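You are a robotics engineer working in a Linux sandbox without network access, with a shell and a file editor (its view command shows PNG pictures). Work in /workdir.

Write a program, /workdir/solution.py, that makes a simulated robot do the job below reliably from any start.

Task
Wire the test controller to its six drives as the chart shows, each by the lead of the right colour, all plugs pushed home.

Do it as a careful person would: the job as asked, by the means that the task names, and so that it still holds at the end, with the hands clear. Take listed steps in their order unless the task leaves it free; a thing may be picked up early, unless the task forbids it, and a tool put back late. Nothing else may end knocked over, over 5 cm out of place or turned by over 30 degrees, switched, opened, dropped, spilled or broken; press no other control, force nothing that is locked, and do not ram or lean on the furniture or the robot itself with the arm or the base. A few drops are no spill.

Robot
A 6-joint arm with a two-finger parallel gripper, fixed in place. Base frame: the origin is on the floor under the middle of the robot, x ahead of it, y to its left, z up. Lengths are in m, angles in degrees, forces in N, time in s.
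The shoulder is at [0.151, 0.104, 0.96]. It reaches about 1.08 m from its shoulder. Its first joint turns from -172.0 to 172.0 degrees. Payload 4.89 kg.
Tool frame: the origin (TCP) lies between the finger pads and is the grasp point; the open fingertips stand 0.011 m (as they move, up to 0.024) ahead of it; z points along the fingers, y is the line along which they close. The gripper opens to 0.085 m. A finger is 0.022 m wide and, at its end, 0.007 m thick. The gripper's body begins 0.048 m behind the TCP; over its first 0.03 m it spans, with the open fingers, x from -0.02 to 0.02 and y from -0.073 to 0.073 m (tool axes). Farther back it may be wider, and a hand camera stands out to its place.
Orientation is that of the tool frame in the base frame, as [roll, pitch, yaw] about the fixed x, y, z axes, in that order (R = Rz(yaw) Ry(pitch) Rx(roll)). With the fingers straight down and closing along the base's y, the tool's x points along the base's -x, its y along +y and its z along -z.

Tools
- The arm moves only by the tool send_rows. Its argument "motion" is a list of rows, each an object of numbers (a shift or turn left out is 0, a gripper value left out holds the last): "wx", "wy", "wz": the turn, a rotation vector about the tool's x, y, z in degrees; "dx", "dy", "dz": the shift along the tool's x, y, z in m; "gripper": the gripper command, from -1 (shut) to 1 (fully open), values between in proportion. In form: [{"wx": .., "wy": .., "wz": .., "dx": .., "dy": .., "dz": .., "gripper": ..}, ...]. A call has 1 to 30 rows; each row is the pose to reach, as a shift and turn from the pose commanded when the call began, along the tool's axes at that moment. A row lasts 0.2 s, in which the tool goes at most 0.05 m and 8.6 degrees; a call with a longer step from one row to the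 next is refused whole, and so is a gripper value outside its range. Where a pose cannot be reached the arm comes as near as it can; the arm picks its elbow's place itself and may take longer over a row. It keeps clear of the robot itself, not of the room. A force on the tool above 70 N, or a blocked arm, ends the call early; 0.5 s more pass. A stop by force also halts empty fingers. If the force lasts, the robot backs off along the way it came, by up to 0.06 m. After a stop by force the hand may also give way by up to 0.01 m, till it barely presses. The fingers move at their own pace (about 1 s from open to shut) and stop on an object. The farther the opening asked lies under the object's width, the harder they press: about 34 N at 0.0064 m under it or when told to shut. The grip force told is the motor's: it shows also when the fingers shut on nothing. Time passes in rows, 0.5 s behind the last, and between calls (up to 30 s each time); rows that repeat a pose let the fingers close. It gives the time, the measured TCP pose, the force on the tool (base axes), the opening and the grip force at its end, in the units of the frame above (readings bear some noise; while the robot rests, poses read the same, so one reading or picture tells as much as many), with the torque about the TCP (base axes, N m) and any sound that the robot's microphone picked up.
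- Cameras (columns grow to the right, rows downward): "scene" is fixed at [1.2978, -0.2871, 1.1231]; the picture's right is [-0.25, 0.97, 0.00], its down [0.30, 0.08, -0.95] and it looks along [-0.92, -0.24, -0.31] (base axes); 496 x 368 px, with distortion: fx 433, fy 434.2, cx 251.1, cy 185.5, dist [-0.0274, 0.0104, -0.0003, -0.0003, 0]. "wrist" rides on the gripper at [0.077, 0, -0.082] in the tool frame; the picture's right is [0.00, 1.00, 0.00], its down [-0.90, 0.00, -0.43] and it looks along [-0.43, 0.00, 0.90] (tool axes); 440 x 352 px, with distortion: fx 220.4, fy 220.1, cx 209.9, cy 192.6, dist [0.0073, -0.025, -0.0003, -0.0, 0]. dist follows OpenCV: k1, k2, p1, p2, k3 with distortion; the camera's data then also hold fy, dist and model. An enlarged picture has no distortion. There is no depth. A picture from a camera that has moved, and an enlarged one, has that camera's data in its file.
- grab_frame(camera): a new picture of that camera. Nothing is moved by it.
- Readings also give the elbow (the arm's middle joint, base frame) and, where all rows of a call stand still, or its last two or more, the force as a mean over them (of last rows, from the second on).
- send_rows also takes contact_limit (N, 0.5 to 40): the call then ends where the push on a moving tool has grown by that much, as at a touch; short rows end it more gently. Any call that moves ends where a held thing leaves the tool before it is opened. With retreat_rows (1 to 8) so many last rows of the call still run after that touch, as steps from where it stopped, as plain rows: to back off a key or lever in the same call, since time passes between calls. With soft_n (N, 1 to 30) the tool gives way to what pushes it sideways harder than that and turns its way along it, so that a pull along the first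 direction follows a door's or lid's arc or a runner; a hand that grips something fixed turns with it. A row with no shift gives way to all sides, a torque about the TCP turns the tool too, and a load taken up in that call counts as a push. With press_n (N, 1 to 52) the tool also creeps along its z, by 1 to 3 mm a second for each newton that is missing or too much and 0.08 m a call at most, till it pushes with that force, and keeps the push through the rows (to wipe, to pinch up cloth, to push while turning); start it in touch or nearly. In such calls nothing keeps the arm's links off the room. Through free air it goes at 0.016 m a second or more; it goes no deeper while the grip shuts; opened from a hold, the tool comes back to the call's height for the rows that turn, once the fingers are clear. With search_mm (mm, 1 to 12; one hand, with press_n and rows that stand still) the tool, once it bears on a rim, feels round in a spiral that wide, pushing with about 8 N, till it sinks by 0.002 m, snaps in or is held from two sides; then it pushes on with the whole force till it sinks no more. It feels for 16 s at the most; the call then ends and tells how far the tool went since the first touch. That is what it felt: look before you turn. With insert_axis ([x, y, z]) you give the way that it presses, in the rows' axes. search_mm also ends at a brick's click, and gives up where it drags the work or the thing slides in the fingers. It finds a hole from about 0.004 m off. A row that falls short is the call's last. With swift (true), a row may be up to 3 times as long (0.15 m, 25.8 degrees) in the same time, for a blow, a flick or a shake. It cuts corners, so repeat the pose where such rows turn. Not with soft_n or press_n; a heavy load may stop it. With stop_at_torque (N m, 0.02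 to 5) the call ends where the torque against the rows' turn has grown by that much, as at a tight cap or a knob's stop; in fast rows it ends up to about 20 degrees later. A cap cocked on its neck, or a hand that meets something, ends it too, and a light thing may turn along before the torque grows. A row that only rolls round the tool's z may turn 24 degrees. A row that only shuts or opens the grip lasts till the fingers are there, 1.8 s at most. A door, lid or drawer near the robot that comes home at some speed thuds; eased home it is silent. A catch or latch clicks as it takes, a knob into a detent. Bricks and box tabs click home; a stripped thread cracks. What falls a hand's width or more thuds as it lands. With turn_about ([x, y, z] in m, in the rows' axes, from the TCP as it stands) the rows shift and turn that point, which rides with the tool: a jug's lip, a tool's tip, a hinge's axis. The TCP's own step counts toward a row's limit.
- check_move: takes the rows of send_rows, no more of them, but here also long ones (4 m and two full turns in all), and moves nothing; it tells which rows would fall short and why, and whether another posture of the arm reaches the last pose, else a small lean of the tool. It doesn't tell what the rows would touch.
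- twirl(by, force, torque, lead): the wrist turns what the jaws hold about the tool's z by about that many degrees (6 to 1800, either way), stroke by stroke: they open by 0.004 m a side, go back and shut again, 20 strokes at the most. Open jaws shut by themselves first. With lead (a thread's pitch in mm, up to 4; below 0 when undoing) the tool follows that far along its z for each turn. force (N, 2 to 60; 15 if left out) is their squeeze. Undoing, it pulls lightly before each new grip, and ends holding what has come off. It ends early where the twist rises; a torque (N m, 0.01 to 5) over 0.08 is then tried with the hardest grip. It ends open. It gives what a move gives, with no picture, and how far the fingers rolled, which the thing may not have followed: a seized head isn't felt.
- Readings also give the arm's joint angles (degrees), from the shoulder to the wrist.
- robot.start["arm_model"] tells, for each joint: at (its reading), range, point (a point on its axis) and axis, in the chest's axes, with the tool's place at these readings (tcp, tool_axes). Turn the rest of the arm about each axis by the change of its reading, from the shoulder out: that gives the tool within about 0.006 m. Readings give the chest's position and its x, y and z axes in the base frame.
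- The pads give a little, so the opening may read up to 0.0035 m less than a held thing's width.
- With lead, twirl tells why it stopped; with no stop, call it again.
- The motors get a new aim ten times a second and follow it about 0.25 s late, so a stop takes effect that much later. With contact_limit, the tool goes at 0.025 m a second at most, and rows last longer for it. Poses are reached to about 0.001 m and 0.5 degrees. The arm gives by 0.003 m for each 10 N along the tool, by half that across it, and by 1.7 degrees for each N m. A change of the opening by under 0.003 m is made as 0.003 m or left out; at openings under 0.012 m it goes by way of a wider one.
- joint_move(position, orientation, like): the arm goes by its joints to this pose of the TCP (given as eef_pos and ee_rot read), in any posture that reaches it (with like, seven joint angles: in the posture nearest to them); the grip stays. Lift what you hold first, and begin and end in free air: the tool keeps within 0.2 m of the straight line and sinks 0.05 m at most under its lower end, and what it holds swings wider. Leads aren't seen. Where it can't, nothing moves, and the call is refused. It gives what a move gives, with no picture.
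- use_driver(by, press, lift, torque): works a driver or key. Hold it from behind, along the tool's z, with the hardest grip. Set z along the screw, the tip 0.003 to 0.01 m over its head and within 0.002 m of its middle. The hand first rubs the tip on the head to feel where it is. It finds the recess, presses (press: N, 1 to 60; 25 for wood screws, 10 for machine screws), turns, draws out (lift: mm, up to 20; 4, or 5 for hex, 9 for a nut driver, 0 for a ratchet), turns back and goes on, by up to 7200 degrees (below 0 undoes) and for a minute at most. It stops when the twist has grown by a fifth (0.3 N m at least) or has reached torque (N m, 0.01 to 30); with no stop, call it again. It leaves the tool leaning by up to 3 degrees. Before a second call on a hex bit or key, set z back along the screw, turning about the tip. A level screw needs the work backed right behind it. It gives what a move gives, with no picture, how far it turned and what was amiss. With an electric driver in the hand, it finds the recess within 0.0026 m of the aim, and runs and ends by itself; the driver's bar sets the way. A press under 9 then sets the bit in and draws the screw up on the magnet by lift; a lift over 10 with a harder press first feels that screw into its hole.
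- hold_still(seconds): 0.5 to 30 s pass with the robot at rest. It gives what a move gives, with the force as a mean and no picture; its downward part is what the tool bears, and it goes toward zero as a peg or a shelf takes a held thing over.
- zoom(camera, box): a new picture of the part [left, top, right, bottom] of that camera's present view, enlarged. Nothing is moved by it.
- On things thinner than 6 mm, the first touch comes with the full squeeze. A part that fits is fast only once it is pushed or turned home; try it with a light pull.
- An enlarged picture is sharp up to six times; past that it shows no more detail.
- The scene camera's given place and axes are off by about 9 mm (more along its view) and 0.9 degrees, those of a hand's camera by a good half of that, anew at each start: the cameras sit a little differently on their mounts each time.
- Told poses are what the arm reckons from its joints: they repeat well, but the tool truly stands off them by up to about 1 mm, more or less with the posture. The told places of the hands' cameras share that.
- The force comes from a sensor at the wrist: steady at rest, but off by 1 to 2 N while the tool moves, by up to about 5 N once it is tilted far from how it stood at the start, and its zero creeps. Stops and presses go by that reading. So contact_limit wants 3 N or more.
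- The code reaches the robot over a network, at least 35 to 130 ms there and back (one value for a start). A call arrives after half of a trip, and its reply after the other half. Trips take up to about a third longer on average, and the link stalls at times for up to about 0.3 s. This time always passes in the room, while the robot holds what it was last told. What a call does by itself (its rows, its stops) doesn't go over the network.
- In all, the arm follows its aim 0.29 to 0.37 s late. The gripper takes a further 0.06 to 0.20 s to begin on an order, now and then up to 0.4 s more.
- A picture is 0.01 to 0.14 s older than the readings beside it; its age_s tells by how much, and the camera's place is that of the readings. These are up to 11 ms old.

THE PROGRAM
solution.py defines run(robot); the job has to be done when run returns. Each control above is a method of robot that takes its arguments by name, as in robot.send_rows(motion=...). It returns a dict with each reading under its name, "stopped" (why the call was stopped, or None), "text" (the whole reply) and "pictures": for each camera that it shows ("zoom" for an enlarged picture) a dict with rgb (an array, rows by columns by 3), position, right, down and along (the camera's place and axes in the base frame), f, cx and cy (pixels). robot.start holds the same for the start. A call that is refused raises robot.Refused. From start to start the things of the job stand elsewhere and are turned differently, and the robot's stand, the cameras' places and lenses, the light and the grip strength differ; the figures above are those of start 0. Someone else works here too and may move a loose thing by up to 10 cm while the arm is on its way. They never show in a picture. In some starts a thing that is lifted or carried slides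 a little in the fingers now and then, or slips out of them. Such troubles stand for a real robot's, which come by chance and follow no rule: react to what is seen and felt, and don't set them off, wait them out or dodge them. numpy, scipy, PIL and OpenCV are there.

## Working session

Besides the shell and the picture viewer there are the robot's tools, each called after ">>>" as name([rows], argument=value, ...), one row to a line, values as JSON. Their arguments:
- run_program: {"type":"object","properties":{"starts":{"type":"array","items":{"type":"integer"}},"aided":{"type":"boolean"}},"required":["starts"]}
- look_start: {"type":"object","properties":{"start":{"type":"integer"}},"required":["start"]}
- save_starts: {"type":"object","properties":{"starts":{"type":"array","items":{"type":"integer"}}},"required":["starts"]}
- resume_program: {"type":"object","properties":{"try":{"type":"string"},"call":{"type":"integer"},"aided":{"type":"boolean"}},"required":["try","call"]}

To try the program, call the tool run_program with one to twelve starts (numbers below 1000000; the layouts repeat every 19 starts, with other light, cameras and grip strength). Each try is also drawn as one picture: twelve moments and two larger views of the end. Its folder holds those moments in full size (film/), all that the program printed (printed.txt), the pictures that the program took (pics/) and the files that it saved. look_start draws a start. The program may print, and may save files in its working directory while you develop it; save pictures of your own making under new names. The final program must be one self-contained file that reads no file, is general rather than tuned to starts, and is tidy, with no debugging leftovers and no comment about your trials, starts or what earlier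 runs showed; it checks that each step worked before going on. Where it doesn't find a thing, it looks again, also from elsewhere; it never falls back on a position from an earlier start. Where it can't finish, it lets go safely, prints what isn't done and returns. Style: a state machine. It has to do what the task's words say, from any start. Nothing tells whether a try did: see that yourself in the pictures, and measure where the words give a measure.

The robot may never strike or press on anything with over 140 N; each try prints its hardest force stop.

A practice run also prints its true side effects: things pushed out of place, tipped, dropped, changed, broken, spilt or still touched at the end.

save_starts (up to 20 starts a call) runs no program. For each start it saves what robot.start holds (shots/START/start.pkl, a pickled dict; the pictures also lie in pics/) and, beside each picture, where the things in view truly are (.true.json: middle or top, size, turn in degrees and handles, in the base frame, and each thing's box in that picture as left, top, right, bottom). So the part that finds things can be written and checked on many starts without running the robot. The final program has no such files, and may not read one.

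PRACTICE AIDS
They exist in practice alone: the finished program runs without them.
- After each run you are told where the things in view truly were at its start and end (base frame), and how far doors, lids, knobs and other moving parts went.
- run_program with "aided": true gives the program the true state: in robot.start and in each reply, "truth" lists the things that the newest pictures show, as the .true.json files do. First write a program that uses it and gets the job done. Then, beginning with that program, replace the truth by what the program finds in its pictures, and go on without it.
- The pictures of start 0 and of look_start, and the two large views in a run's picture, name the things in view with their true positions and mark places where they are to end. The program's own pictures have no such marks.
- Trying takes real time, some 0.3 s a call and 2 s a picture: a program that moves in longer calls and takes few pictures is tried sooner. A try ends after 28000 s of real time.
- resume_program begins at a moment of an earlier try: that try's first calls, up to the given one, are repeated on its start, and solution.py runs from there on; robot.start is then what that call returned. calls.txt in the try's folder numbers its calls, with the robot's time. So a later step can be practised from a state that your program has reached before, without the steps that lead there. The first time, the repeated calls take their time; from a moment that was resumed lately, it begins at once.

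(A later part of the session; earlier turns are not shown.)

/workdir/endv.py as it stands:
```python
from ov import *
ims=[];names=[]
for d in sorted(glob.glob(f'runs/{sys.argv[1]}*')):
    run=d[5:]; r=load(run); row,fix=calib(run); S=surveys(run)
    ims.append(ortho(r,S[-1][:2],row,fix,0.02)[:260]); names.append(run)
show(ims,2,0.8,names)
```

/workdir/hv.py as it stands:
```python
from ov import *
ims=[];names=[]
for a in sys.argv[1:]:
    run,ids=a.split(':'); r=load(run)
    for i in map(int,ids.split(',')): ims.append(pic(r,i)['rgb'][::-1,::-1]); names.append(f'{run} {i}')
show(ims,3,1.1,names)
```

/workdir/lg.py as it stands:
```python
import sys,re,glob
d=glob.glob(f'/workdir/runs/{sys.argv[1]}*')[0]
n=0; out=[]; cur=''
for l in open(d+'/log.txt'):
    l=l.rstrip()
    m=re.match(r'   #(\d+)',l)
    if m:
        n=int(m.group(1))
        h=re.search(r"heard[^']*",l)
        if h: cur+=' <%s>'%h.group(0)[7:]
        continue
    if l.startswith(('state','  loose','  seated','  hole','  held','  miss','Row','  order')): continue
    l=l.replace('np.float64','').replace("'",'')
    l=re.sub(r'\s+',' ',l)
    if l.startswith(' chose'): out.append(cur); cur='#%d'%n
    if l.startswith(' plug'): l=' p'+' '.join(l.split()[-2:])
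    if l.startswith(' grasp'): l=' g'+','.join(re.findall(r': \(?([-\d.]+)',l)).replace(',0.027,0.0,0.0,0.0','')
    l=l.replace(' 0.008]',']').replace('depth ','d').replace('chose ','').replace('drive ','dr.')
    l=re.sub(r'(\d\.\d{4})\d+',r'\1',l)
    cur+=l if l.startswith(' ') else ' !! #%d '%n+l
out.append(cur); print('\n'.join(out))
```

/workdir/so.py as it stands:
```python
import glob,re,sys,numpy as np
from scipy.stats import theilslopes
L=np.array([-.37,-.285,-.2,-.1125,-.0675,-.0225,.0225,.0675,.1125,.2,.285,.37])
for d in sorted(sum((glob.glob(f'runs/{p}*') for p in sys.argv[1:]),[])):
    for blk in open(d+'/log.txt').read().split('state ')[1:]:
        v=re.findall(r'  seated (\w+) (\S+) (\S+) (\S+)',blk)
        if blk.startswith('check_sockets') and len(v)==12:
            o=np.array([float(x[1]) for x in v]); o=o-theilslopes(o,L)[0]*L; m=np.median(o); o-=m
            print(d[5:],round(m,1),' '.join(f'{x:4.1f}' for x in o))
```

>>> run_program(starts=[815,809,834,828,798,801,802,804,807,808,810,814])

```text
start 815: the program ran to its end; ended at 629 s after 314 calls; force stops 0; side effects: none; picture: runs/024_start815/film.png
truly, at the start (base frame, m): red lead middle [0.516, -0.34, 0.743]; red plug middle [0.576, -0.437, 0.748], turned -161.0 degrees; red plug middle [0.527, -0.453, 0.748], turned -161.0 degrees; green lead middle [0.174, -0.38, 0.746]; green plug middle [0.238, -0.476, 0.748], turned -158.0 degrees; green plug middle [0.194, -0.489, 0.748], turned -157.0 degrees; yellow lead middle [0.369, -0.362, 0.743]; yellow plug middle [0.435, -0.457, 0.748], turned -156.0 degrees; yellow plug middle [0.39, -0.471, 0.748], turned -157.0 degrees; orange lead middle [0.091, -0.354, 0.746]; orange plug middle [0.063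, -0.461, 0.748], turned 152.0 degrees; orange plug middle [0.014, -0.44, 0.748], turned 153.0 degrees; purple lead middle [0.604, -0.369, 0.743]; purple plug middle [0.675, -0.458, 0.748], turned -155.0 degrees; purple plug middle [0.627, -0.48, 0.748], turned -155.0 degrees; white lead middle [0.327, -0.404, 0.749]
truly, at the end (base frame, m): red lead middle [0.622, -0.471, 0.758]; red plug middle [0.75, -0.555, 0.776], turned -180.0 degrees; red plug middle [0.493, -0.555, 0.776], turned 180.0 degrees; green lead middle [0.534, -0.472, 0.762]; green plug middle [0.665, -0.555, 0.776], turned -180.0 degrees; green plug middle [0.402, -0.555, 0.776], turned -180.0 degrees; yellow lead middle [0.447, -0.476, 0.757]; yellow plug middle [0.58, -0.555, 0.776], turned -180.0 degrees; yellow plug middle [0.313, -0.555, 0.776], turned 180.0 degrees; orange lead middle [0.313, -0.474, 0.762]; orange plug middle [0.447, -0.555, 0.776], turned -180.0 degrees; orange plug middle [0.18, -0.555, 0.777], turned 179.0 degrees; purple lead middle [0.226, -0.473, 0.76]; purple plug middle [0.357, -0.555, 0.776], turned -180.0 degrees; purple plug middle [0.095, -0.555, 0.776], turned 180.0 degrees; white lead middle [0.139, -0.472, 0.761]
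real 1158 s; filled 12 home 12 picks 13 troubles 0 t 628.9

start 809: the program ran to its end; ended at 782 s after 391 calls; force stops 0; side effects: none; picture: runs/024_start809/film.png
truly, at the start (base frame, m): red lead middle [0.496, -0.462, 0.743]; red plug middle [0.544, -0.566, 0.748], turned -164.0 degrees; red plug middle [0.503, -0.572, 0.748], turned -163.0 degrees; green lead middle [0.14, -0.398, 0.745]; green plug middle [0.137, -0.519, 0.748], turned 167.0 degrees; green plug middle [0.092, -0.491, 0.748], turned 172.0 degrees; yellow lead middle [0.415, -0.417, 0.743]; yellow plug middle [0.43, -0.529, 0.748], turned 174.0 degrees; yellow plug middle [0.379, -0.524, 0.748], turned 174.0 degrees; orange lead middle [0.071, -0.394, 0.744]; orange plug middle [0.041, -0.493, 0.748], turned 146.0 degrees; orange plug middle [-0.009, -0.485, 0.748], turned 149.0 degrees; purple lead middle [0.605, -0.44, 0.743]; purple plug middle [0.684, -0.518, 0.748], turned -146.0 degrees; purple plug middle [0.643, -0.548, 0.748], turned -151.0 degrees; white lead middle [0.248, -0.393, 0.743]
truly, at the end (base frame, m): red lead middle [0.571, -0.521, 0.757]; red plug middle [0.7, -0.605, 0.776], turned -180.0 degrees; red plug middle [0.443, -0.605, 0.776], turned 180.0 degrees; green lead middle [0.484, -0.522, 0.759]; green plug middle [0.615, -0.605, 0.776], turned -180.0 degrees; green plug middle [0.353, -0.605, 0.776], turned 180.0 degrees; yellow lead middle [0.396, -0.526, 0.759]; yellow plug middle [0.53, -0.605, 0.776], turned -180.0 degrees; yellow plug middle [0.263, -0.605, 0.776], turned 180.0 degrees; orange lead middle [0.264, -0.524, 0.763]; orange plug middle [0.397, -0.605, 0.776], turned -180.0 degrees; orange plug middle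 [0.13, -0.605, 0.776], turned 180.0 degrees; purple lead middle [0.173, -0.526, 0.759]; purple plug middle [0.308, -0.605, 0.776], turned 180.0 degrees; purple plug middle [0.045, -0.605, 0.776], turned 179.0 degrees; white lead middle [0.088, -0.522, 0.757]
real 1332 s; filled 12 home 12 picks 17 troubles 2 t 781.8

start 834: the program ran to its end; ended at 628 s after 311 calls; force stops 0; side effects: none; picture: runs/024_start834/film.png
truly, at the start (base frame, m): red lead middle [0.516, -0.34, 0.743]; red plug middle [0.576, -0.437, 0.748], turned -161.0 degrees; red plug middle [0.527, -0.453, 0.748], turned -161.0 degrees; green lead middle [0.174, -0.38, 0.746]; green plug middle [0.238, -0.476, 0.748], turned -158.0 degrees; green plug middle [0.194, -0.489, 0.748], turned -157.0 degrees; yellow lead middle [0.369, -0.362, 0.743]; yellow plug middle [0.435, -0.457, 0.748], turned -156.0 degrees; yellow plug middle [0.39, -0.471, 0.748], turned -157.0 degrees; orange lead middle [0.091, -0.354, 0.746]; orange plug middle [0.063, -0.461, 0.748], turned 152.0 degrees; orange plug middle [0.014, -0.44, 0.748], turned 153.0 degrees; purple lead middle [0.604, -0.369, 0.743]; purple plug middle [0.675, -0.458, 0.748], turned -155.0 degrees; purple plug middle [0.627, -0.48, 0.748], turned -155.0 degrees; white lead middle [0.327, -0.404, 0.749]
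truly, at the end (base frame, m): red lead middle [0.622, -0.471, 0.758]; red plug middle [0.75, -0.555, 0.776], turned -180.0 degrees; red plug middle [0.493, -0.555, 0.776], turned 180.0 degrees; green lead middle [0.532, -0.472, 0.76]; green plug middle [0.665, -0.555, 0.776], turned -180.0 degrees; yellow lead middle [0.447, -0.476, 0.757]; yellow plug middle [0.58, -0.555, 0.776], turned -180.0 degrees; orange lead middle [0.314, -0.474, 0.763]; orange plug middle [0.18, -0.555, 0.776], turned 180.0 degrees; purple lead middle [0.226, -0.473, 0.761]; purple plug middle [0.095, -0.555, 0.776], turned 180.0 degrees; white lead middle [0.14, -0.472, 0.76]; white plug middle [0.01, -0.555, 0.776], turned -1.0 degrees; white plug middle [0.267, -0.555, 0.776], turned 0.0 degrees
real 1046 s; filled 12 home 12 picks 13 troubles 0 t 627.7

start 828: the program ran to its end; ended at 811 s after 428 calls; force stops 0; side effects: none; picture: runs/024_start828/film.png
truly, at the start (base frame, m): red lead middle [0.496, -0.462, 0.743]; red plug middle [0.544, -0.566, 0.748], turned -164.0 degrees; red plug middle [0.503, -0.572, 0.748], turned -163.0 degrees; green lead middle [0.14, -0.398, 0.745]; green plug middle [0.137, -0.519, 0.748], turned 167.0 degrees; green plug middle [0.092, -0.491, 0.748], turned 172.0 degrees; yellow lead middle [0.415, -0.417, 0.743]; yellow plug middle [0.43, -0.529, 0.748], turned 174.0 degrees; yellow plug middle [0.379, -0.524, 0.748], turned 174.0 degrees; orange lead middle [0.071, -0.394, 0.744]; orange plug middle [0.041, -0.493, 0.748], turned 146.0 degrees; orange plug middle [-0.009, -0.485, 0.748], turned 149.0 degrees; purple lead middle [0.605, -0.44, 0.743]; purple plug middle [0.684, -0.518, 0.748], turned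 -146.0 degrees; purple plug middle [0.643, -0.548, 0.748], turned -151.0 degrees; white lead middle [0.248, -0.393, 0.743]
truly, at the end (base frame, m): red lead middle [0.571, -0.52, 0.757]; red plug middle [0.7, -0.605, 0.775], turned 180.0 degrees; red plug middle [0.443, -0.605, 0.776], turned 180.0 degrees; green lead middle [0.484, -0.522, 0.761]; green plug middle [0.615, -0.605, 0.776], turned -179.0 degrees; green plug middle [0.353, -0.605, 0.776], turned 180.0 degrees; yellow lead middle [0.396, -0.525, 0.761]; yellow plug middle [0.53, -0.605, 0.776], turned -180.0 degrees; yellow plug middle [0.263, -0.605, 0.776], turned 180.0 degrees; orange lead middle [0.265, -0.523, 0.766]; orange plug middle [0.13, -0.604, 0.776], turned 4.0 degrees; orange plug middle [0.397, -0.605, 0.776], turned 0.0 degrees; purple lead middle [0.177, -0.524, 0.759]; purple plug middle [0.307, -0.605, 0.776], turned -179.0 degrees; purple plug middle [0.045, -0.605, 0.776], turned 180.0 degrees; white lead middle [0.088, -0.519, 0.758]
real 1325 s; filled 12 home 12 picks 16 troubles 0 t 811.3

start 798: the program ran to its end; ended at 666 s after 325 calls; force stops 0; side effects: none; picture: runs/024_start798/film.png
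truly, at the start (base frame, m): red lead middle [0.61, -0.352, 0.743]; red plug middle [0.647, -0.459, 0.748], turned -174.0 degrees; red plug middle [0.595, -0.465, 0.748], turned -174.0 degrees; green lead middle [0.356, -0.459, 0.743]; green plug middle [0.329, -0.569, 0.748], turned 153.0 degrees; green plug middle [0.283, -0.546, 0.748], turned 153.0 degrees; yellow lead middle [0.577, -0.46, 0.743]; yellow plug middle [0.623, -0.566, 0.748], turned 166.0 degrees; yellow plug middle [0.572, -0.553, 0.748], turned 166.0 degrees; orange lead middle [0.225, -0.405, 0.743]; orange plug middle [0.204, -0.516, 0.748], turned 156.0 degrees; orange plug middle [0.157, -0.495, 0.748], turned 156.0 degrees; purple lead middle [0.75, -0.373, 0.743]; purple plug middle [0.8, -0.474, 0.748], turned -167.0 degrees; purple plug middle [0.75, -0.486, 0.748], turned -167.0 degrees; white lead middle [0.452, -0.411, 0.743]
truly, at the end (base frame, m): red lead middle [0.721, -0.521, 0.757]; red plug middle [0.85, -0.605, 0.776], turned -180.0 degrees; green lead middle [0.633, -0.523, 0.76]; yellow lead middle [0.54, -0.531, 0.759]; yellow plug middle [0.413, -0.605, 0.776], turned 180.0 degrees; orange lead middle [0.413, -0.525, 0.76]; orange plug middle [0.28, -0.605, 0.776], turned 180.0 degrees; purple lead middle [0.327, -0.522, 0.76]; purple plug middle [0.195, -0.605, 0.776], turned 180.0 degrees; white lead middle [0.238, -0.522, 0.757]; white plug middle [0.368, -0.605, 0.776], turned 180.0 degrees; white plug middle [0.11, -0.605, 0.776], turned 180.0 degrees
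real 1093 s; filled 12 home 12 picks 14 troubles 0 t 665.9

start 801: the program ran to its end; ended at 879 s after 420 calls; force stops 0; side effects: none; picture: runs/024_start801/film.png
truly, at the start (base frame, m): red lead middle [0.625, -0.354, 0.744]; red plug middle [0.615, -0.467, 0.748], turned 165.0 degrees; red plug middle [0.576, -0.455, 0.748], turned 168.0 degrees; green lead middle [0.193, -0.455, 0.743]; green plug middle [0.266, -0.538, 0.748], turned -153.0 degrees; green plug middle [0.223, -0.567, 0.748], turned -155.0 degrees; yellow lead middle [0.445, -0.43, 0.743]; yellow plug middle [0.51, -0.526, 0.748], turned -156.0 degrees; yellow plug middle [0.461, -0.54, 0.748], turned -159.0 degrees; orange lead middle [0.108, -0.462, 0.748]; orange plug middle [0.146, -0.567, 0.748], turned 25.0 degrees; orange plug middle [0.101, -0.565, 0.748], turned -11.0 degrees; purple lead middle [0.7, -0.352, 0.744]; purple plug middle [0.76, -0.448, 0.748], turned -160.0 degrees; purple plug middle [0.71, -0.466, 0.748], turned -163.0 degrees; white lead middle [0.358, -0.401, 0.743]
truly, at the end (base frame, m): red lead middle [0.671, -0.541, 0.771]; red plug middle [0.799, -0.604, 0.776], turned 2.0 degrees; green lead middle [0.583, -0.523, 0.757]; green plug middle [0.715, -0.604, 0.776], turned -179.0 degrees; yellow lead middle [0.497, -0.526, 0.757]; orange plug middle [0.23, -0.605, 0.776], turned 0.0 degrees; purple lead middle [0.277, -0.523, 0.76]; purple plug middle [0.145, -0.605, 0.776], turned 179.0 degrees; white lead middle [0.19, -0.521, 0.757]; white plug middle [0.317, -0.605, 0.776], turned -179.0 degrees; white plug middle [0.06, -0.605, 0.776], turned 179.0 degrees; wiring chart middle [0.52, -0.881, 0.873], turned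 169.0 degrees
real 1469 s; filled 12 home 12 picks 21 troubles 5 t 879.0

start 802: the program ran to its end; ended at 761 s after 382 calls; force stops 0; side effects: none; picture: runs/024_start802/film.png
truly, at the start (base frame, m): red lead middle [0.499, -0.342, 0.743]; red plug middle [0.569, -0.432, 0.748], turned -155.0 degrees; red plug middle [0.522, -0.454, 0.748], turned -155.0 degrees; green lead middle [0.225, -0.365, 0.745]; green plug middle [0.226, -0.479, 0.748], turned 169.0 degrees; green plug middle [0.176, -0.468, 0.748], turned 168.0 degrees; yellow lead middle [0.404, -0.407, 0.743]; yellow plug middle [0.443, -0.513, 0.748], turned -173.0 degrees; yellow plug middle [0.392, -0.52, 0.748], turned -173.0 degrees; orange lead middle [0.028, -0.358, 0.743]; orange plug middle [0.116, -0.43, 0.748], turned -143.0 degrees; orange plug middle [0.074, -0.461, 0.748], turned -143.0 degrees; purple lead middle [0.605, -0.404, 0.743]; purple plug middle [0.684, -0.486, 0.748], turned -150.0 degrees; purple plug middle [0.639, -0.512, 0.748], turned -150.0 degrees; white lead middle [0.291, -0.35, 0.745]
truly, at the end (base frame, m): red lead middle [0.621, -0.471, 0.757]; red plug middle [0.75, -0.555, 0.776], turned -180.0 degrees; red plug middle [0.493, -0.555, 0.776], turned 179.0 degrees; green lead middle [0.533, -0.493, 0.774]; green plug middle [0.403, -0.555, 0.776], turned 180.0 degrees; green plug middle [0.664, -0.555, 0.777], turned 3.0 degrees; yellow lead middle [0.445, -0.476, 0.759]; yellow plug middle [0.58, -0.555, 0.776], turned -180.0 degrees; yellow plug middle [0.313, -0.555, 0.776], turned 180.0 degrees; orange lead middle [0.314, -0.475, 0.761]; orange plug middle [0.447, -0.555, 0.776], turned -180.0 degrees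; orange plug middle [0.18, -0.555, 0.776], turned 180.0 degrees; purple lead middle [0.227, -0.474, 0.758]; purple plug middle [0.357, -0.555, 0.776], turned -180.0 degrees; purple plug middle [0.095, -0.555, 0.776], turned 179.0 degrees; white lead middle [0.137, -0.472, 0.757]
real 1299 s; filled 12 home 12 picks 15 troubles 1 t 761.3

start 804: the program ran to its end; ended at 672 s after 325 calls; force stops 0; side effects: none; picture: runs/024_start804/film.png
truly, at the start (base frame, m): red lead middle [0.469, -0.317, 0.743]; red plug middle [0.525, -0.417, 0.748], turned -164.0 degrees; red plug middle [0.475, -0.431, 0.748], turned -164.0 degrees; green lead middle [0.142, -0.349, 0.743]; green plug middle [0.178, -0.457, 0.748], turned -175.0 degrees; green plug middle [0.126, -0.462, 0.748], turned -175.0 degrees; yellow lead middle [0.351, -0.391, 0.743]; yellow plug middle [0.385, -0.5, 0.748], turned -176.0 degrees; yellow plug middle [0.333, -0.503, 0.748], turned -176.0 degrees; orange lead middle [0.01, -0.309, 0.743]; orange plug middle [0.057, -0.412, 0.748], turned -169.0 degrees; orange plug middle [0.006, -0.422, 0.748], turned -169.0 degrees; purple lead middle [0.662, -0.395, 0.743]; purple plug middle [0.652, -0.508, 0.748], turned 161.0 degrees; purple plug middle [0.603, -0.491, 0.748], turned 161.0 degrees; white lead middle [0.224, -0.399, 0.743]
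truly, at the end (base frame, m): red lead middle [0.572, -0.471, 0.757]; red plug middle [0.7, -0.555, 0.776], turned -180.0 degrees; red plug middle [0.443, -0.555, 0.776], turned 180.0 degrees; green lead middle [0.484, -0.473, 0.759]; green plug middle [0.615, -0.555, 0.776], turned -180.0 degrees; green plug middle [0.353, -0.555, 0.776], turned 180.0 degrees; yellow lead middle [0.396, -0.476, 0.758]; yellow plug middle [0.53, -0.555, 0.776], turned -180.0 degrees; yellow plug middle [0.263, -0.555, 0.776], turned 180.0 degrees; orange lead middle [0.264, -0.475, 0.761]; orange plug middle [0.397, -0.555, 0.776], turned -180.0 degrees; orange plug middle [0.13, -0.555, 0.776], turned 180.0 degrees; purple lead middle [0.176, -0.473, 0.761]; purple plug middle [0.307, -0.555, 0.776], turned -180.0 degrees; purple plug middle [0.045, -0.555, 0.776], turned 180.0 degrees; white lead middle [0.086, -0.473, 0.756]
real 1086 s; filled 12 home 12 picks 14 troubles 0 t 672.4

start 807: the program ran to its end; ended at 729 s after 349 calls; force stops 0; side effects: none; picture: runs/024_start807/film.png
truly, at the start (base frame, m): red lead middle [0.64, -0.343, 0.745]; red plug middle [0.655, -0.456, 0.748], turned 175.0 degrees; red plug middle [0.602, -0.45, 0.748], turned 174.0 degrees; green lead middle [0.247, -0.351, 0.743]; green plug middle [0.261, -0.462, 0.748], turned 176.0 degrees; green plug middle [0.21, -0.459, 0.748], turned 170.0 degrees; yellow lead middle [0.573, -0.391, 0.743]; yellow plug middle [0.536, -0.494, 0.748], turned 144.0 degrees; yellow plug middle [0.489, -0.472, 0.748], turned 146.0 degrees; orange lead middle [0.161, -0.41, 0.743]; orange plug middle [0.126, -0.517, 0.748], turned 148.0 degrees; orange plug middle [0.081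, -0.49, 0.748], turned 148.0 degrees; purple lead middle [0.744, -0.295, 0.743]; purple plug middle [0.747, -0.409, 0.748], turned 169.0 degrees; purple plug middle [0.697, -0.398, 0.748], turned 169.0 degrees; white lead middle [0.39, -0.413, 0.743]
truly, at the end (base frame, m): red lead middle [0.67, -0.47, 0.759]; red plug middle [0.8, -0.555, 0.776], turned 180.0 degrees; red plug middle [0.543, -0.555, 0.776], turned 180.0 degrees; green lead middle [0.583, -0.472, 0.761]; green plug middle [0.715, -0.555, 0.776], turned 180.0 degrees; green plug middle [0.453, -0.555, 0.776], turned 180.0 degrees; yellow lead middle [0.496, -0.477, 0.757]; yellow plug middle [0.63, -0.555, 0.776], turned -180.0 degrees; yellow plug middle [0.363, -0.555, 0.776], turned 180.0 degrees; orange lead middle [0.364, -0.476, 0.757]; orange plug middle [0.497, -0.555, 0.775], turned -179.0 degrees; orange plug middle [0.23, -0.555, 0.776], turned 180.0 degrees; purple lead middle [0.277, -0.474, 0.758]; purple plug middle [0.407, -0.555, 0.776], turned -180.0 degrees; purple plug middle [0.145, -0.554, 0.776], turned 180.0 degrees; white lead middle [0.187, -0.472, 0.758]
real 1176 s; filled 12 home 12 picks 15 troubles 0 t 729.3

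start 808: the program ran to its end; ended at 673 s after 331 calls; force stops 0; side effects: none; picture: runs/024_start808/film.png
truly, at the start (base frame, m): red lead middle [0.521, -0.433, 0.743]; red plug middle [0.56, -0.54, 0.748], turned -173.0 degrees; red plug middle [0.508, -0.546, 0.748], turned -173.0 degrees; green lead middle [0.144, -0.456, 0.743]; green plug middle [0.172, -0.566, 0.748], turned -179.0 degrees; green plug middle [0.12, -0.567, 0.748], turned -179.0 degrees; yellow lead middle [0.419, -0.468, 0.743]; yellow plug middle [0.406, -0.58, 0.748], turned 160.0 degrees; yellow plug middle [0.357, -0.563, 0.748], turned 160.0 degrees; orange lead middle [0.08, -0.404, 0.743]; orange plug middle [0.078, -0.517, 0.748], turned 166.0 degrees; orange plug middle [0.028, -0.504, 0.748], turned 166.0 degrees; purple lead middle [0.647, -0.453, 0.743]; purple plug middle [0.653, -0.567, 0.748], turned 170.0 degrees; purple plug middle [0.602, -0.557, 0.748], turned 170.0 degrees; white lead middle [0.231, -0.501, 0.743]
truly, at the end (base frame, m): red lead middle [0.572, -0.571, 0.758]; red plug middle [0.7, -0.655, 0.776], turned 180.0 degrees; red plug middle [0.443, -0.655, 0.776], turned 180.0 degrees; green lead middle [0.484, -0.573, 0.76]; green plug middle [0.615, -0.655, 0.776], turned -180.0 degrees; green plug middle [0.353, -0.655, 0.776], turned 180.0 degrees; yellow lead middle [0.397, -0.576, 0.757]; yellow plug middle [0.53, -0.655, 0.776], turned -180.0 degrees; yellow plug middle [0.263, -0.655, 0.776], turned 180.0 degrees; orange lead middle [0.264, -0.574, 0.763]; orange plug middle [0.397, -0.655, 0.776], turned -180.0 degrees; orange plug middle [0.13, -0.655, 0.776], turned 180.0 degrees; purple lead middle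 [0.176, -0.573, 0.76]; purple plug middle [0.307, -0.655, 0.776], turned -180.0 degrees; purple plug middle [0.045, -0.655, 0.776], turned 180.0 degrees; white lead middle [0.088, -0.572, 0.758]
real 1094 s; filled 12 home 12 picks 14 troubles 0 t 672.9

start 810: the program ran to its end; ended at 1120 s after 572 calls; force stops 0; side effects: none; picture: runs/024_start810/film.png
truly, at the start (base frame, m): red lead middle [0.555, -0.37, 0.743]; red plug middle [0.612, -0.468, 0.748], turned -163.0 degrees; red plug middle [0.562, -0.484, 0.748], turned -163.0 degrees; green lead middle [0.202, -0.357, 0.745]; green plug middle [0.278, -0.441, 0.748], turned -150.0 degrees; green plug middle [0.234, -0.466, 0.748], turned -152.0 degrees; yellow lead middle [0.476, -0.365, 0.743]; yellow plug middle [0.496, -0.477, 0.748], turned 177.0 degrees; yellow plug middle [0.444, -0.474, 0.748], turned 177.0 degrees; orange lead middle [0.146, -0.386, 0.745]; orange plug middle [0.112, -0.496, 0.748], turned 149.0 degrees; orange plug middle [0.069, -0.468, 0.748], turned 149.0 degrees; purple lead middle [0.751, -0.38, 0.743]; purple plug middle [0.799, -0.483, 0.748], turned -168.0 degrees; purple plug middle [0.748, -0.493, 0.748], turned -168.0 degrees; white lead middle [0.332, -0.348, 0.743]
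truly, at the end (base frame, m): red lead middle [0.67, -0.471, 0.757]; red plug middle [0.8, -0.555, 0.776], turned 180.0 degrees; green lead middle [0.58, -0.485, 0.764]; green plug middle [0.715, -0.555, 0.776], turned 3.0 degrees; yellow lead middle [0.498, -0.474, 0.767]; yellow plug middle [0.63, -0.555, 0.776], turned 180.0 degrees; yellow plug middle [0.363, -0.555, 0.776], turned 179.0 degrees; orange lead middle [0.364, -0.481, 0.764]; orange plug middle [0.231, -0.554, 0.776], turned 178.0 degrees; purple lead middle [0.276, -0.472, 0.766]; purple plug middle [0.145, -0.555, 0.776], turned 180.0 degrees; white lead middle [0.186, -0.473, 0.76]; white plug middle [0.317, -0.555, 0.776], turned -180.0 degrees; white plug middle [0.06, -0.555, 0.776], turned 180.0 degrees
real 1911 s; filled 12 home 12 picks 26 troubles 5 t 1120.4

start 814: the program ran to its end; ended at 734 s after 366 calls; force stops 0; side effects: none; picture: runs/024_start814/film.png
truly, at the start (base frame, m): red lead middle [0.567, -0.493, 0.743]; red plug middle [0.601, -0.601, 0.748], turned -175.0 degrees; red plug middle [0.549, -0.605, 0.748], turned -175.0 degrees; green lead middle [0.233, -0.502, 0.743]; green plug middle [0.227, -0.615, 0.748], turned 164.0 degrees; green plug middle [0.177, -0.601, 0.748], turned 164.0 degrees; yellow lead middle [0.429, -0.495, 0.745]; yellow plug middle [0.474, -0.597, 0.748], turned -169.0 degrees; yellow plug middle [0.424, -0.61, 0.748], turned -170.0 degrees; orange lead middle [0.021, -0.498, 0.743]; orange plug middle [0.07, -0.601, 0.748], turned -168.0 degrees; orange plug middle [0.019, -0.611, 0.748], turned -168.0 degrees; purple lead middle [0.792, -0.509, 0.743]; purple plug middle [0.769, -0.62, 0.748],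 turned 154.0 degrees; purple plug middle [0.722, -0.598, 0.748], turned 155.0 degrees; white lead middle [0.385, -0.482, 0.745]
truly, at the end (base frame, m): red lead middle [0.622, -0.571, 0.756]; red plug middle [0.75, -0.655, 0.776], turned -180.0 degrees; red plug middle [0.493, -0.655, 0.776], turned 180.0 degrees; green lead middle [0.531, -0.573, 0.759]; green plug middle [0.665, -0.655, 0.776], turned -180.0 degrees; green plug middle [0.402, -0.655, 0.776], turned -180.0 degrees; yellow lead middle [0.446, -0.576, 0.758]; yellow plug middle [0.58, -0.655, 0.776], turned -180.0 degrees; yellow plug middle [0.313, -0.655, 0.776], turned 180.0 degrees; orange lead middle [0.315, -0.574, 0.764]; orange plug middle [0.447, -0.655, 0.776], turned -179.0 degrees; orange plug middle [0.18, -0.655, 0.777], turned 179.0 degrees; purple lead middle [0.226, -0.573, 0.761]; purple plug middle [0.357, -0.655, 0.776], turned -179.0 degrees; purple plug middle [0.095, -0.655, 0.776], turned 180.0 degrees; white lead middle [0.138, -0.571, 0.758]
real 1232 s; filled 12 home 12 picks 14 troubles 0 t 733.6
```

```bash
cd /workdir; for r in 801 810 809 802 828; do echo == $r; python3 lg.py 024_start$r | grep "!!\|drag\|caught\|trapped\|standing\|backed\|pop\|anew\|hooked\|unclear\|dangling" | cut -c1-330; done; python3 endv.py 024; python3 so.py 024
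```

```text
== 801
#221 orange [-0.297 0.277] -> B [-0.2 0.21] !! #224 inspect: the plug doesnt lie flat and free curl -1.0
#272 orange [-0.297 0.277] -> B [-0.2 0.21] !! #275 inspect: the plug doesnt lie flat and free
#281 orange [-0.296 0.278] -> drag drag [-0.3007 0.2605 0.008 ] 0.142 end [-0.296 0.278] to [-0.33 0.07] gap 0.0036 curl 1.0
#294 orange [-0.327 0.026] -> dr.B [0.07 0.21] p0.91 0.88 g6.155,0.022,0.0,0.0,0.0 p0.92 0.89 touch -0.0145 !! #300 take_plug: the fingers land on something curl 1.0
#305 orange [-0.327 0.026] -> dr.B [0.07 0.21] p0.87 0.88 g7.37,0.022,-0.016,0.0,0.0 p0.88 0.88 touch -0.0153 !! #312 take_plug: the fingers land on something
#317 orange [-0.353 0.029] -> drag drag [-0.2834 0.1588 0.008 ] 0.148 end [-0.353 0.029] to [0.09 0.23] gap 0.0036 curl -1.0
#332 orange [-0.036 0.175] -> B [-0.2 0.21] p0.87 0.9 g0.282 p0.85 0.89 touch -0.0031 !! #347 line_up: the plug sits badly in the fingers aside [0.08 0.07] curl -1.0
#379 orange [-0.057 0.183] -> dr.B p0.85 0.98 g0.0 p0.9 0.93 touch 0.0011 d0.0099 <snap> d0.0142 !! #420 filled 12 home 12 picks 21 troubles 5 t 879.0
== 810
#35 orange [-0.295 0.159] -> aside p0.8 1.0 g0.0 p0.45 0.13 !! #39 take_plug: the plug has moved
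#44 orange [-0.227 0.108] -> aside p0.74 1.0 g0.0 p0.81 0.92 aside [-0.25 0.2] dangling [orange] curl 1.0
#274 green [-0.108 0.152] -> C [0.28 0.22] p0.82 0.98 g2.126,0.022,-0.028,-0.008,0.0 p0.84 0.88 touch -0.0004 caught
#293 green [-0.133 0.281] -> drag drag [-0.0935 0.2307 0.008 ] 0.064 end [-0.1323 0.2816 0.008 ] to [-0.21 0.15] gap 0.0 !! #298 drag_cord: the fingers dont hold the cord alone curl 1.0
#325 green [0.181 0.163] -> dr.C p0.65 0.97 g0.0 p0.6 0.67 unclear hold 0.61 True aside [0.14 0.2]
#341 green [0.144 0.189] -> dr.C p0.45 1.0 g0.0 p0.44 0.38 unclear hold 0.45 False aside [0.1 0.21]
#357 green [0.101 0.205] -> dr.C p0.41 0.98 g0.0 p0.35 0.25 !! #361 take_plug: the plug has moved
#366 green [0.101 0.205] -> dr.C p0.42 0.98 g0.352,0.027,0.016,0.0,0.0 p0.32 0.28 !! #370 take_plug: the plug has moved
#375 green anew from port C to port C [0.28 0.22] 0.4166 p0.76 0.99 g0.0 p0.7 0.8 <pop> d0.0083 <snap> d0.0126
#398 green [0.165 0.167] -> dr.C p0.68 0.98 g0.0 p0.67 0.66 !! #410 line_up: the plug sits badly in the fingers aside [0.27 0.21]
#419 green [0.251 0.19] -> dr.C p0.45 0.99 g0.0 p0.41 0.33 unclear hold 0.43 False aside [0.21 0.21]
#435 green [0.216 0.196] -> dr.C p0.44 0.99 g0.0 p0.31 0.34 touch 0.0009 unclear hold 0.36 False aside [0.17 0.22]
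#452 green [0.177 0.214] -> dr.C p0.44 0.99 g0.0 p0.41 0.35 unclear hold 0.46 False aside [0.06 0.21]
#506 orange standing out at port B [-0.2 0.2 0.8 0.7 -0.2 0. -0.1 -0. -0. 0.8 -0.1 0. ] p0.85 0.99 g0.0 p0.81 0.81
#538 yellow standing out at the dr.for port E [-0.2 0. 0.1 0.6 -0.3 -0.2 0. -0.2 -0. 0.8 -0.1 0. ] p0.75 1.0 g0.0 p0.67 0.72 !! #572 filled 12 home 12 picks 26 troubles 5 t 1120.4
== 809
#119 purple [-0.105 0.181] -> D p0.7 1.0 g2.184,0.022,-0.02,-0.008,0.0 p0.77 0.67 touch -0.0052 !! #127 take_plug: the fingers land on something
#132 purple [-0.099 0.178] -> D p0.66 0.99 g2.442,0.022,0.032,0.0,0.0 p0.6 0.59 touch -0.0016 !! #147 line_up: the plug sits badly in the fingers aside [-0.03 0.2]
#307 orange [-0.296 0.146] -> dr.B [0.07 0.21] p0.8 0.79 g3.197,0.022,-0.032,0.0,0.0 p0.85 0.93 touch -0.0025 unclear hold 0.22 False aside [-0.23 0.16] curl 1.0
#350 orange [0.019 0.177] -> B p0.83 1.0 g0.0 p0.91 0.97 touch 0.0008 d0.0072 <snap> d0.0117 !! #391 filled 12 home 12 picks 17 troubles 2 t 781.8
== 802
#51 white [-0.084 0.109] -> dr.F [-0.14 0.22] p0.83 0.97 g0.0 p0.89 0.96 slid [ 2.7 -0.2 2.7] -14 !! #65 line_up: the plug sits badly in the fingers aside [-0.26 0.08] curl 0.83
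#348 white standing out at the dr.for port F [ 0.1 -0.1 0.2 -0. -0.2 0.1 -0.2 -0.2 -0.1 0. 0.1 0.9] p0.75 0.99 g0.5 p0.72 0.71 !! #382 filled 12 home 12 picks 15 troubles 1 t 761.3
== 828
#247 green [0.065 0.178] -> C p0.82 0.98 g0.0 p0.83 0.84 d0.0088 <snap> d0.0128 dangling [orange] curl 1.0
#267 orange [-0.243 0.125] -> dr.B [0.07 0.21] p0.75 0.89 g0.406,0.027,0.004,0.0,0.014 p0.8 0.86 touch -0.0019 caught hooked [-0.2 -5.2 -1.6]
#289 orange [-0.238 0.136] -> drag drag [-0.2295 0.1932 0.008 ] 0.058 end [-0.2342 0.1357 0.008 ] to [-0.07 0.23] gap 0.0032 dangling [orange] curl 0.29
#362 white standing out at port F [-0.1 0.5 -0.2 0.6 -0.1 0.1 0.1 -0.3 -0.3 -0.1 0.8 0.8] p0.64 0.98 g0.0 p0.76 0.81
#394 white standing out at the dr.for port F [-0.2 0. -0.1 0.3 -0.2 0.1 0. -0.5 -0.3 -0. 0. 0.7] p0.78 0.99 g0.85 p0.73 0.8 !! #428 filled 12 home 12 picks 16 troubles 0 t 811.3
024_start798 -1.0  0.1 -0.1 -0.1 -0.2  0.3  0.6 -0.1  0.2 -0.1  0.1 -0.1  0.6
024_start801 -0.5  0.3  0.0  0.1 -0.0 -0.1 -0.3 -0.1  0.3 -0.1 -0.1  0.5  0.1
024_start802 -1.0  0.8 -0.2 -0.1  0.0 -0.1 -0.2 -0.2  0.2  0.1  0.0  0.1 -0.2
024_start802 -0.8  0.1  0.0 -0.0  0.1 -0.1 -0.3 -0.3 -0.0 -0.2  0.0  0.2  0.1
024_start804 -0.8 -0.2 -0.1 -0.4  0.5  0.0  0.1  0.1  0.2  0.0 -0.1 -0.0 -0.2
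024_start807 -0.9 -0.1  0.6 -0.2  0.2 -0.2 -0.2 -0.2  0.6  0.1  0.2  0.2 -0.1
024_start808 -0.6  0.1  0.1 -0.2  0.2 -0.1  0.0  0.0 -0.1 -0.1  0.0 -0.1  0.2
024_start809 -0.6  0.1 -0.2  0.1 -0.0  0.1 -0.0 -0.1  0.1  0.0 -0.1 -0.0  0.1
024_start810 -0.7  0.0 -0.0  0.7 -0.0 -0.0 -0.2 -0.2  0.8 -0.3  0.8  0.0  0.2
024_start810 -0.7  0.0 -0.2  0.6 -0.1 -0.0  0.0 -0.3  0.1 -0.2  0.7 -0.2  0.0
024_start810 -0.7 -0.0 -0.2  0.4 -0.2  0.1  0.0 -0.0  0.3  0.0  0.1 -0.2 -0.0
024_start814 -0.5 -0.3  0.1 -0.2  0.8 -0.2  0.1  0.4 -0.1  0.1 -0.1  0.3 -0.5
024_start814 -0.5 -0.2  0.3 -0.2  0.5 -0.4  0.1  0.4 -0.1 -0.0  0.0  0.5 -0.4
024_start815 -0.7  0.1 -0.1 -0.0  0.5 -0.1 -0.0  0.1 -0.0  0.1 -0.1  0.0  0.0
024_start828 -0.7  0.8 -0.3  0.6  0.8 -0.4  0.1 -0.2 -0.2 -0.2 -0.1  0.1  0.5
024_start828 -0.6  0.7 -0.6  0.3  0.0 -0.3 -0.0 -0.2 -0.1 -0.2  0.0  0.1  0.0
024_start828 -0.8 -0.0  0.1  0.3  0.1 -0.4  0.0 -0.1 -0.2 -0.2 -0.0  0.1  0.1
024_start834 -0.8  0.2 -0.0 -0.1 -0.0  0.1  0.0  0.0  0.3 -0.1 -0.0 -0.1  0.2
```

View /workdir/tmp/v.png

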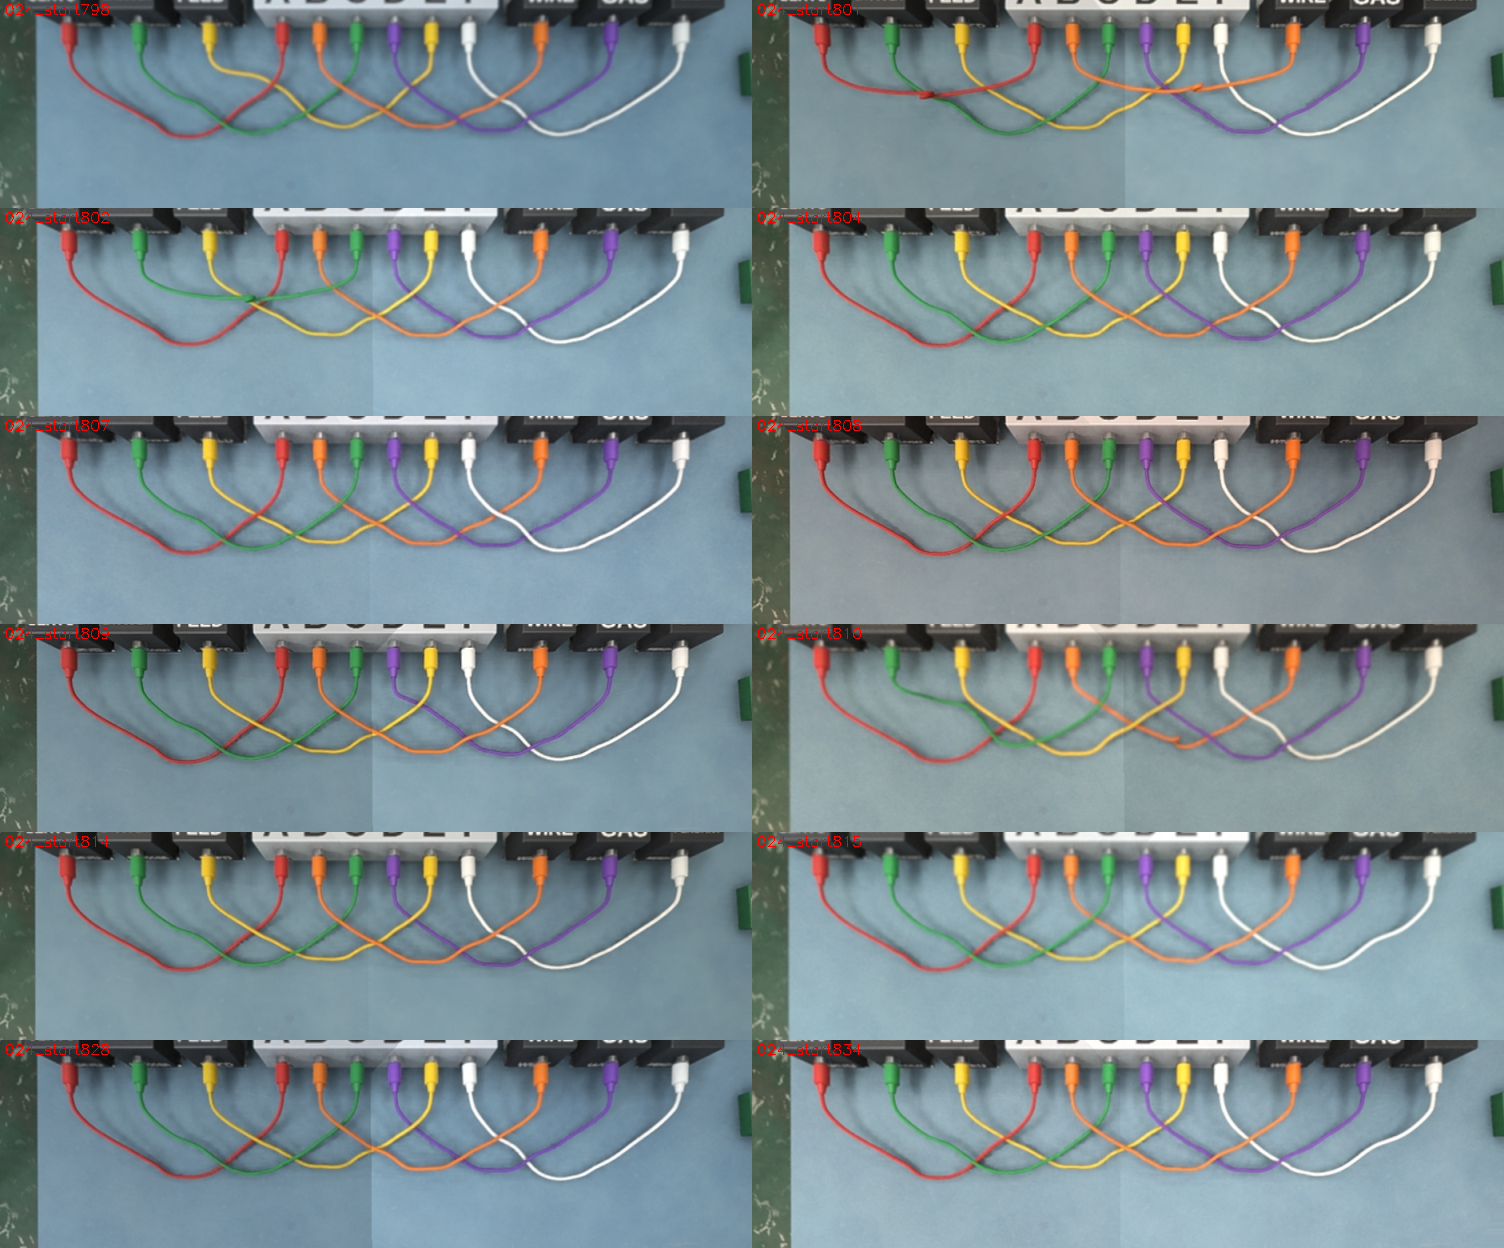

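```bash
cd /workdir && grep -n "zoom\|^state\|chose\|plug \[\|held\|unclear" runs/024_start810/log.txt | awk -F: '$1>0' | sed -n '/#325 zoom/,/#375 zoom/p' | cut -c1-170 | head -70
```

```text
751:   #325 zoom
753:state choose
754:  chose green [0.181 0.163 0.008] -> dr.C 
755:state inspect
757:   #327 zoom
758:  plug [0.1782 0.166  0.0071] [ 0.918  -0.3967  0.0026] 0.65 0.97
760:state take_plug
762:   #329 zoom
763:  plug [0.1788 0.1655 0.0028] [ 0.922  -0.3865 -0.0229] 0.6 0.67
767:   #333 zoom
768:  unclear hold 0.61 True
769:state set_aside
774:state let_go
777:state survey
779:   #340 zoom
780:   #341 zoom
782:state choose
783:  chose green [0.144 0.189 0.008] -> dr.C 
784:state inspect
786:   #343 zoom
787:  plug [0.1394 0.1918 0.0088] [ 0.2959 -0.9552 -0.0055] 0.45 1.0
789:state take_plug
791:   #345 zoom
792:  plug [0.1393 0.1918 0.0068] [ 0.2877 -0.9482 -0.1345] 0.44 0.38
796:   #349 zoom
797:  unclear hold 0.45 False
798:state set_aside
803:state let_go
806:state survey
808:   #356 zoom
809:   #357 zoom
811:state choose
812:  chose green [0.101 0.205 0.008] -> dr.C 
813:state inspect
815:   #359 zoom
816:  plug [0.097  0.2076 0.0081] [ 0.385  -0.9228  0.0153] 0.41 0.98
818:state take_plug
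820:   #361 zoom
821:  plug [0.0968 0.2077 0.0065] [ 0.3789 -0.9245 -0.0405] 0.35 0.25
823:state recover
824:state let_go
827:state survey
829:   #365 zoom
830:   #366 zoom
832:state choose
833:  chose green [0.101 0.205 0.008] -> dr.C 
834:state inspect
836:   #368 zoom
837:  plug [0.0973 0.2076 0.0087] [ 0.3766 -0.9262  0.0206] 0.42 0.98
839:state take_plug
841:   #370 zoom
842:  plug [0.0969 0.2079 0.0063] [ 0.3663 -0.9302 -0.0223] 0.32 0.28
844:state recover
845:state let_go
848:state survey
850:   #374 zoom
851:   #375 zoom
```

```bash
cd /workdir && python3 hv.py 024_start810:327,329,333,343,345,349
```

```text
(no output)
```

View /workdir/tmp/v.png

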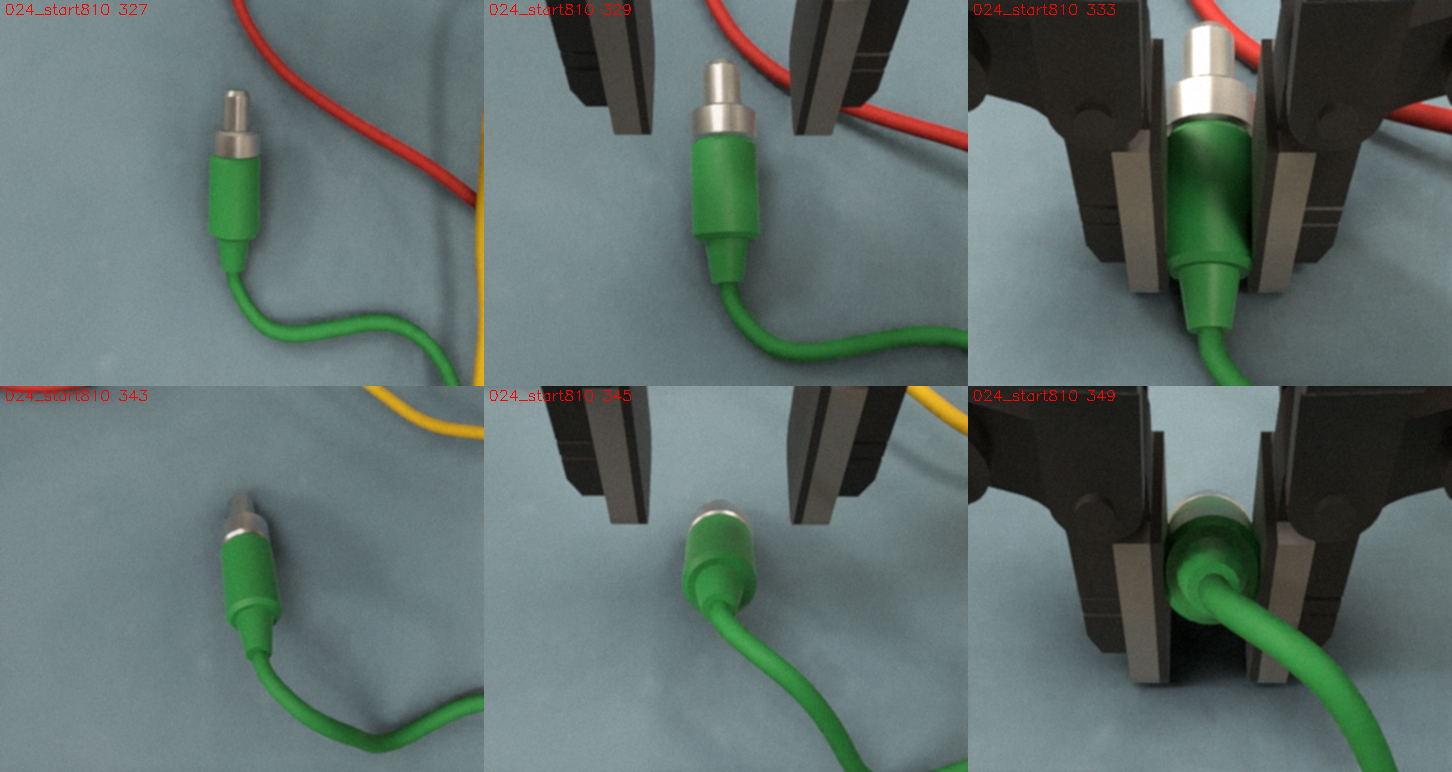

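```bash
cd /workdir && cat ov.py | head -60; ls runs | sed 's/_start.*//' | sort | uniq -c | tail -12; du -sh runs; df -h . | tail -1
```

```text
"""ov.py run [first last]: ortho views of every survey"""
from off import *
import re
def calib(run):
    d=glob.glob(f'/workdir/runs/{run}*')[0]
    l=[x for x in open(d+'/log.txt') if x.startswith('Row')][0]
    v=list(map(float,re.findall(r'-?\d+\.\d*(?:e-?\d+)?',l.replace('float64',''))))
    return Row(np.array(v[:3]),v[3]),np.array(v[4:10])
def surveys(run):
    d=glob.glob(f'/workdir/runs/{run}*')[0]; out=[]; on=False
    for l in open(d+'/log.txt'):
        if l.startswith('state'):
            on=l.split()[1]=='survey'
            if on: out.append([])
        m=re.match(r'   #(\d+) (zoom|grab)',l)
        if on and m: out[-1].append(int(m.group(1)))
    return [o for o in out if o]
def ortho(r,ids,row,fix,h=0.008,step=0.001):
    grid = patch(row.point(0, 0.14, h), -row.left, -row.inward, 0.47, 0.17, step)
    best=np.full(grid.shape[:2],-1e9); rgb=np.zeros(grid.shape,np.uint8)
    for i in ids:
        v=View(pic(r,i),fix); px=v.project(grid)
        m=np.minimum(px,np.array(v.rgb.shape[1::-1])-1-px).min(-1); u=m>best; best=np.maximum(m,best)
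        rgb[u]=v.sample(grid)[0][u]
    return rgb
if __name__=='__main__':
    run=sys.argv[1]; r=load(run); row,fix=calib(run); S=surveys(run)
    sel=eval(sys.argv[2]) if len(sys.argv)>2 else range(len(S))
    S=[S[i] for i in sel]
    show([ortho(r,s[:2],row,fix) for s in S],3 if len(S)>4 else 2,0.55 if len(S)>4 else 0.85,[s[1] for s in S])
      1 013
      1 014
      8 015
      3 016
      1 017
      8 018
      8 019
     10 020
     10 021
     12 022
      1 023
     12 024
6.6G	runs
/dev/vda        252G  8.7G   73G  11% /
```

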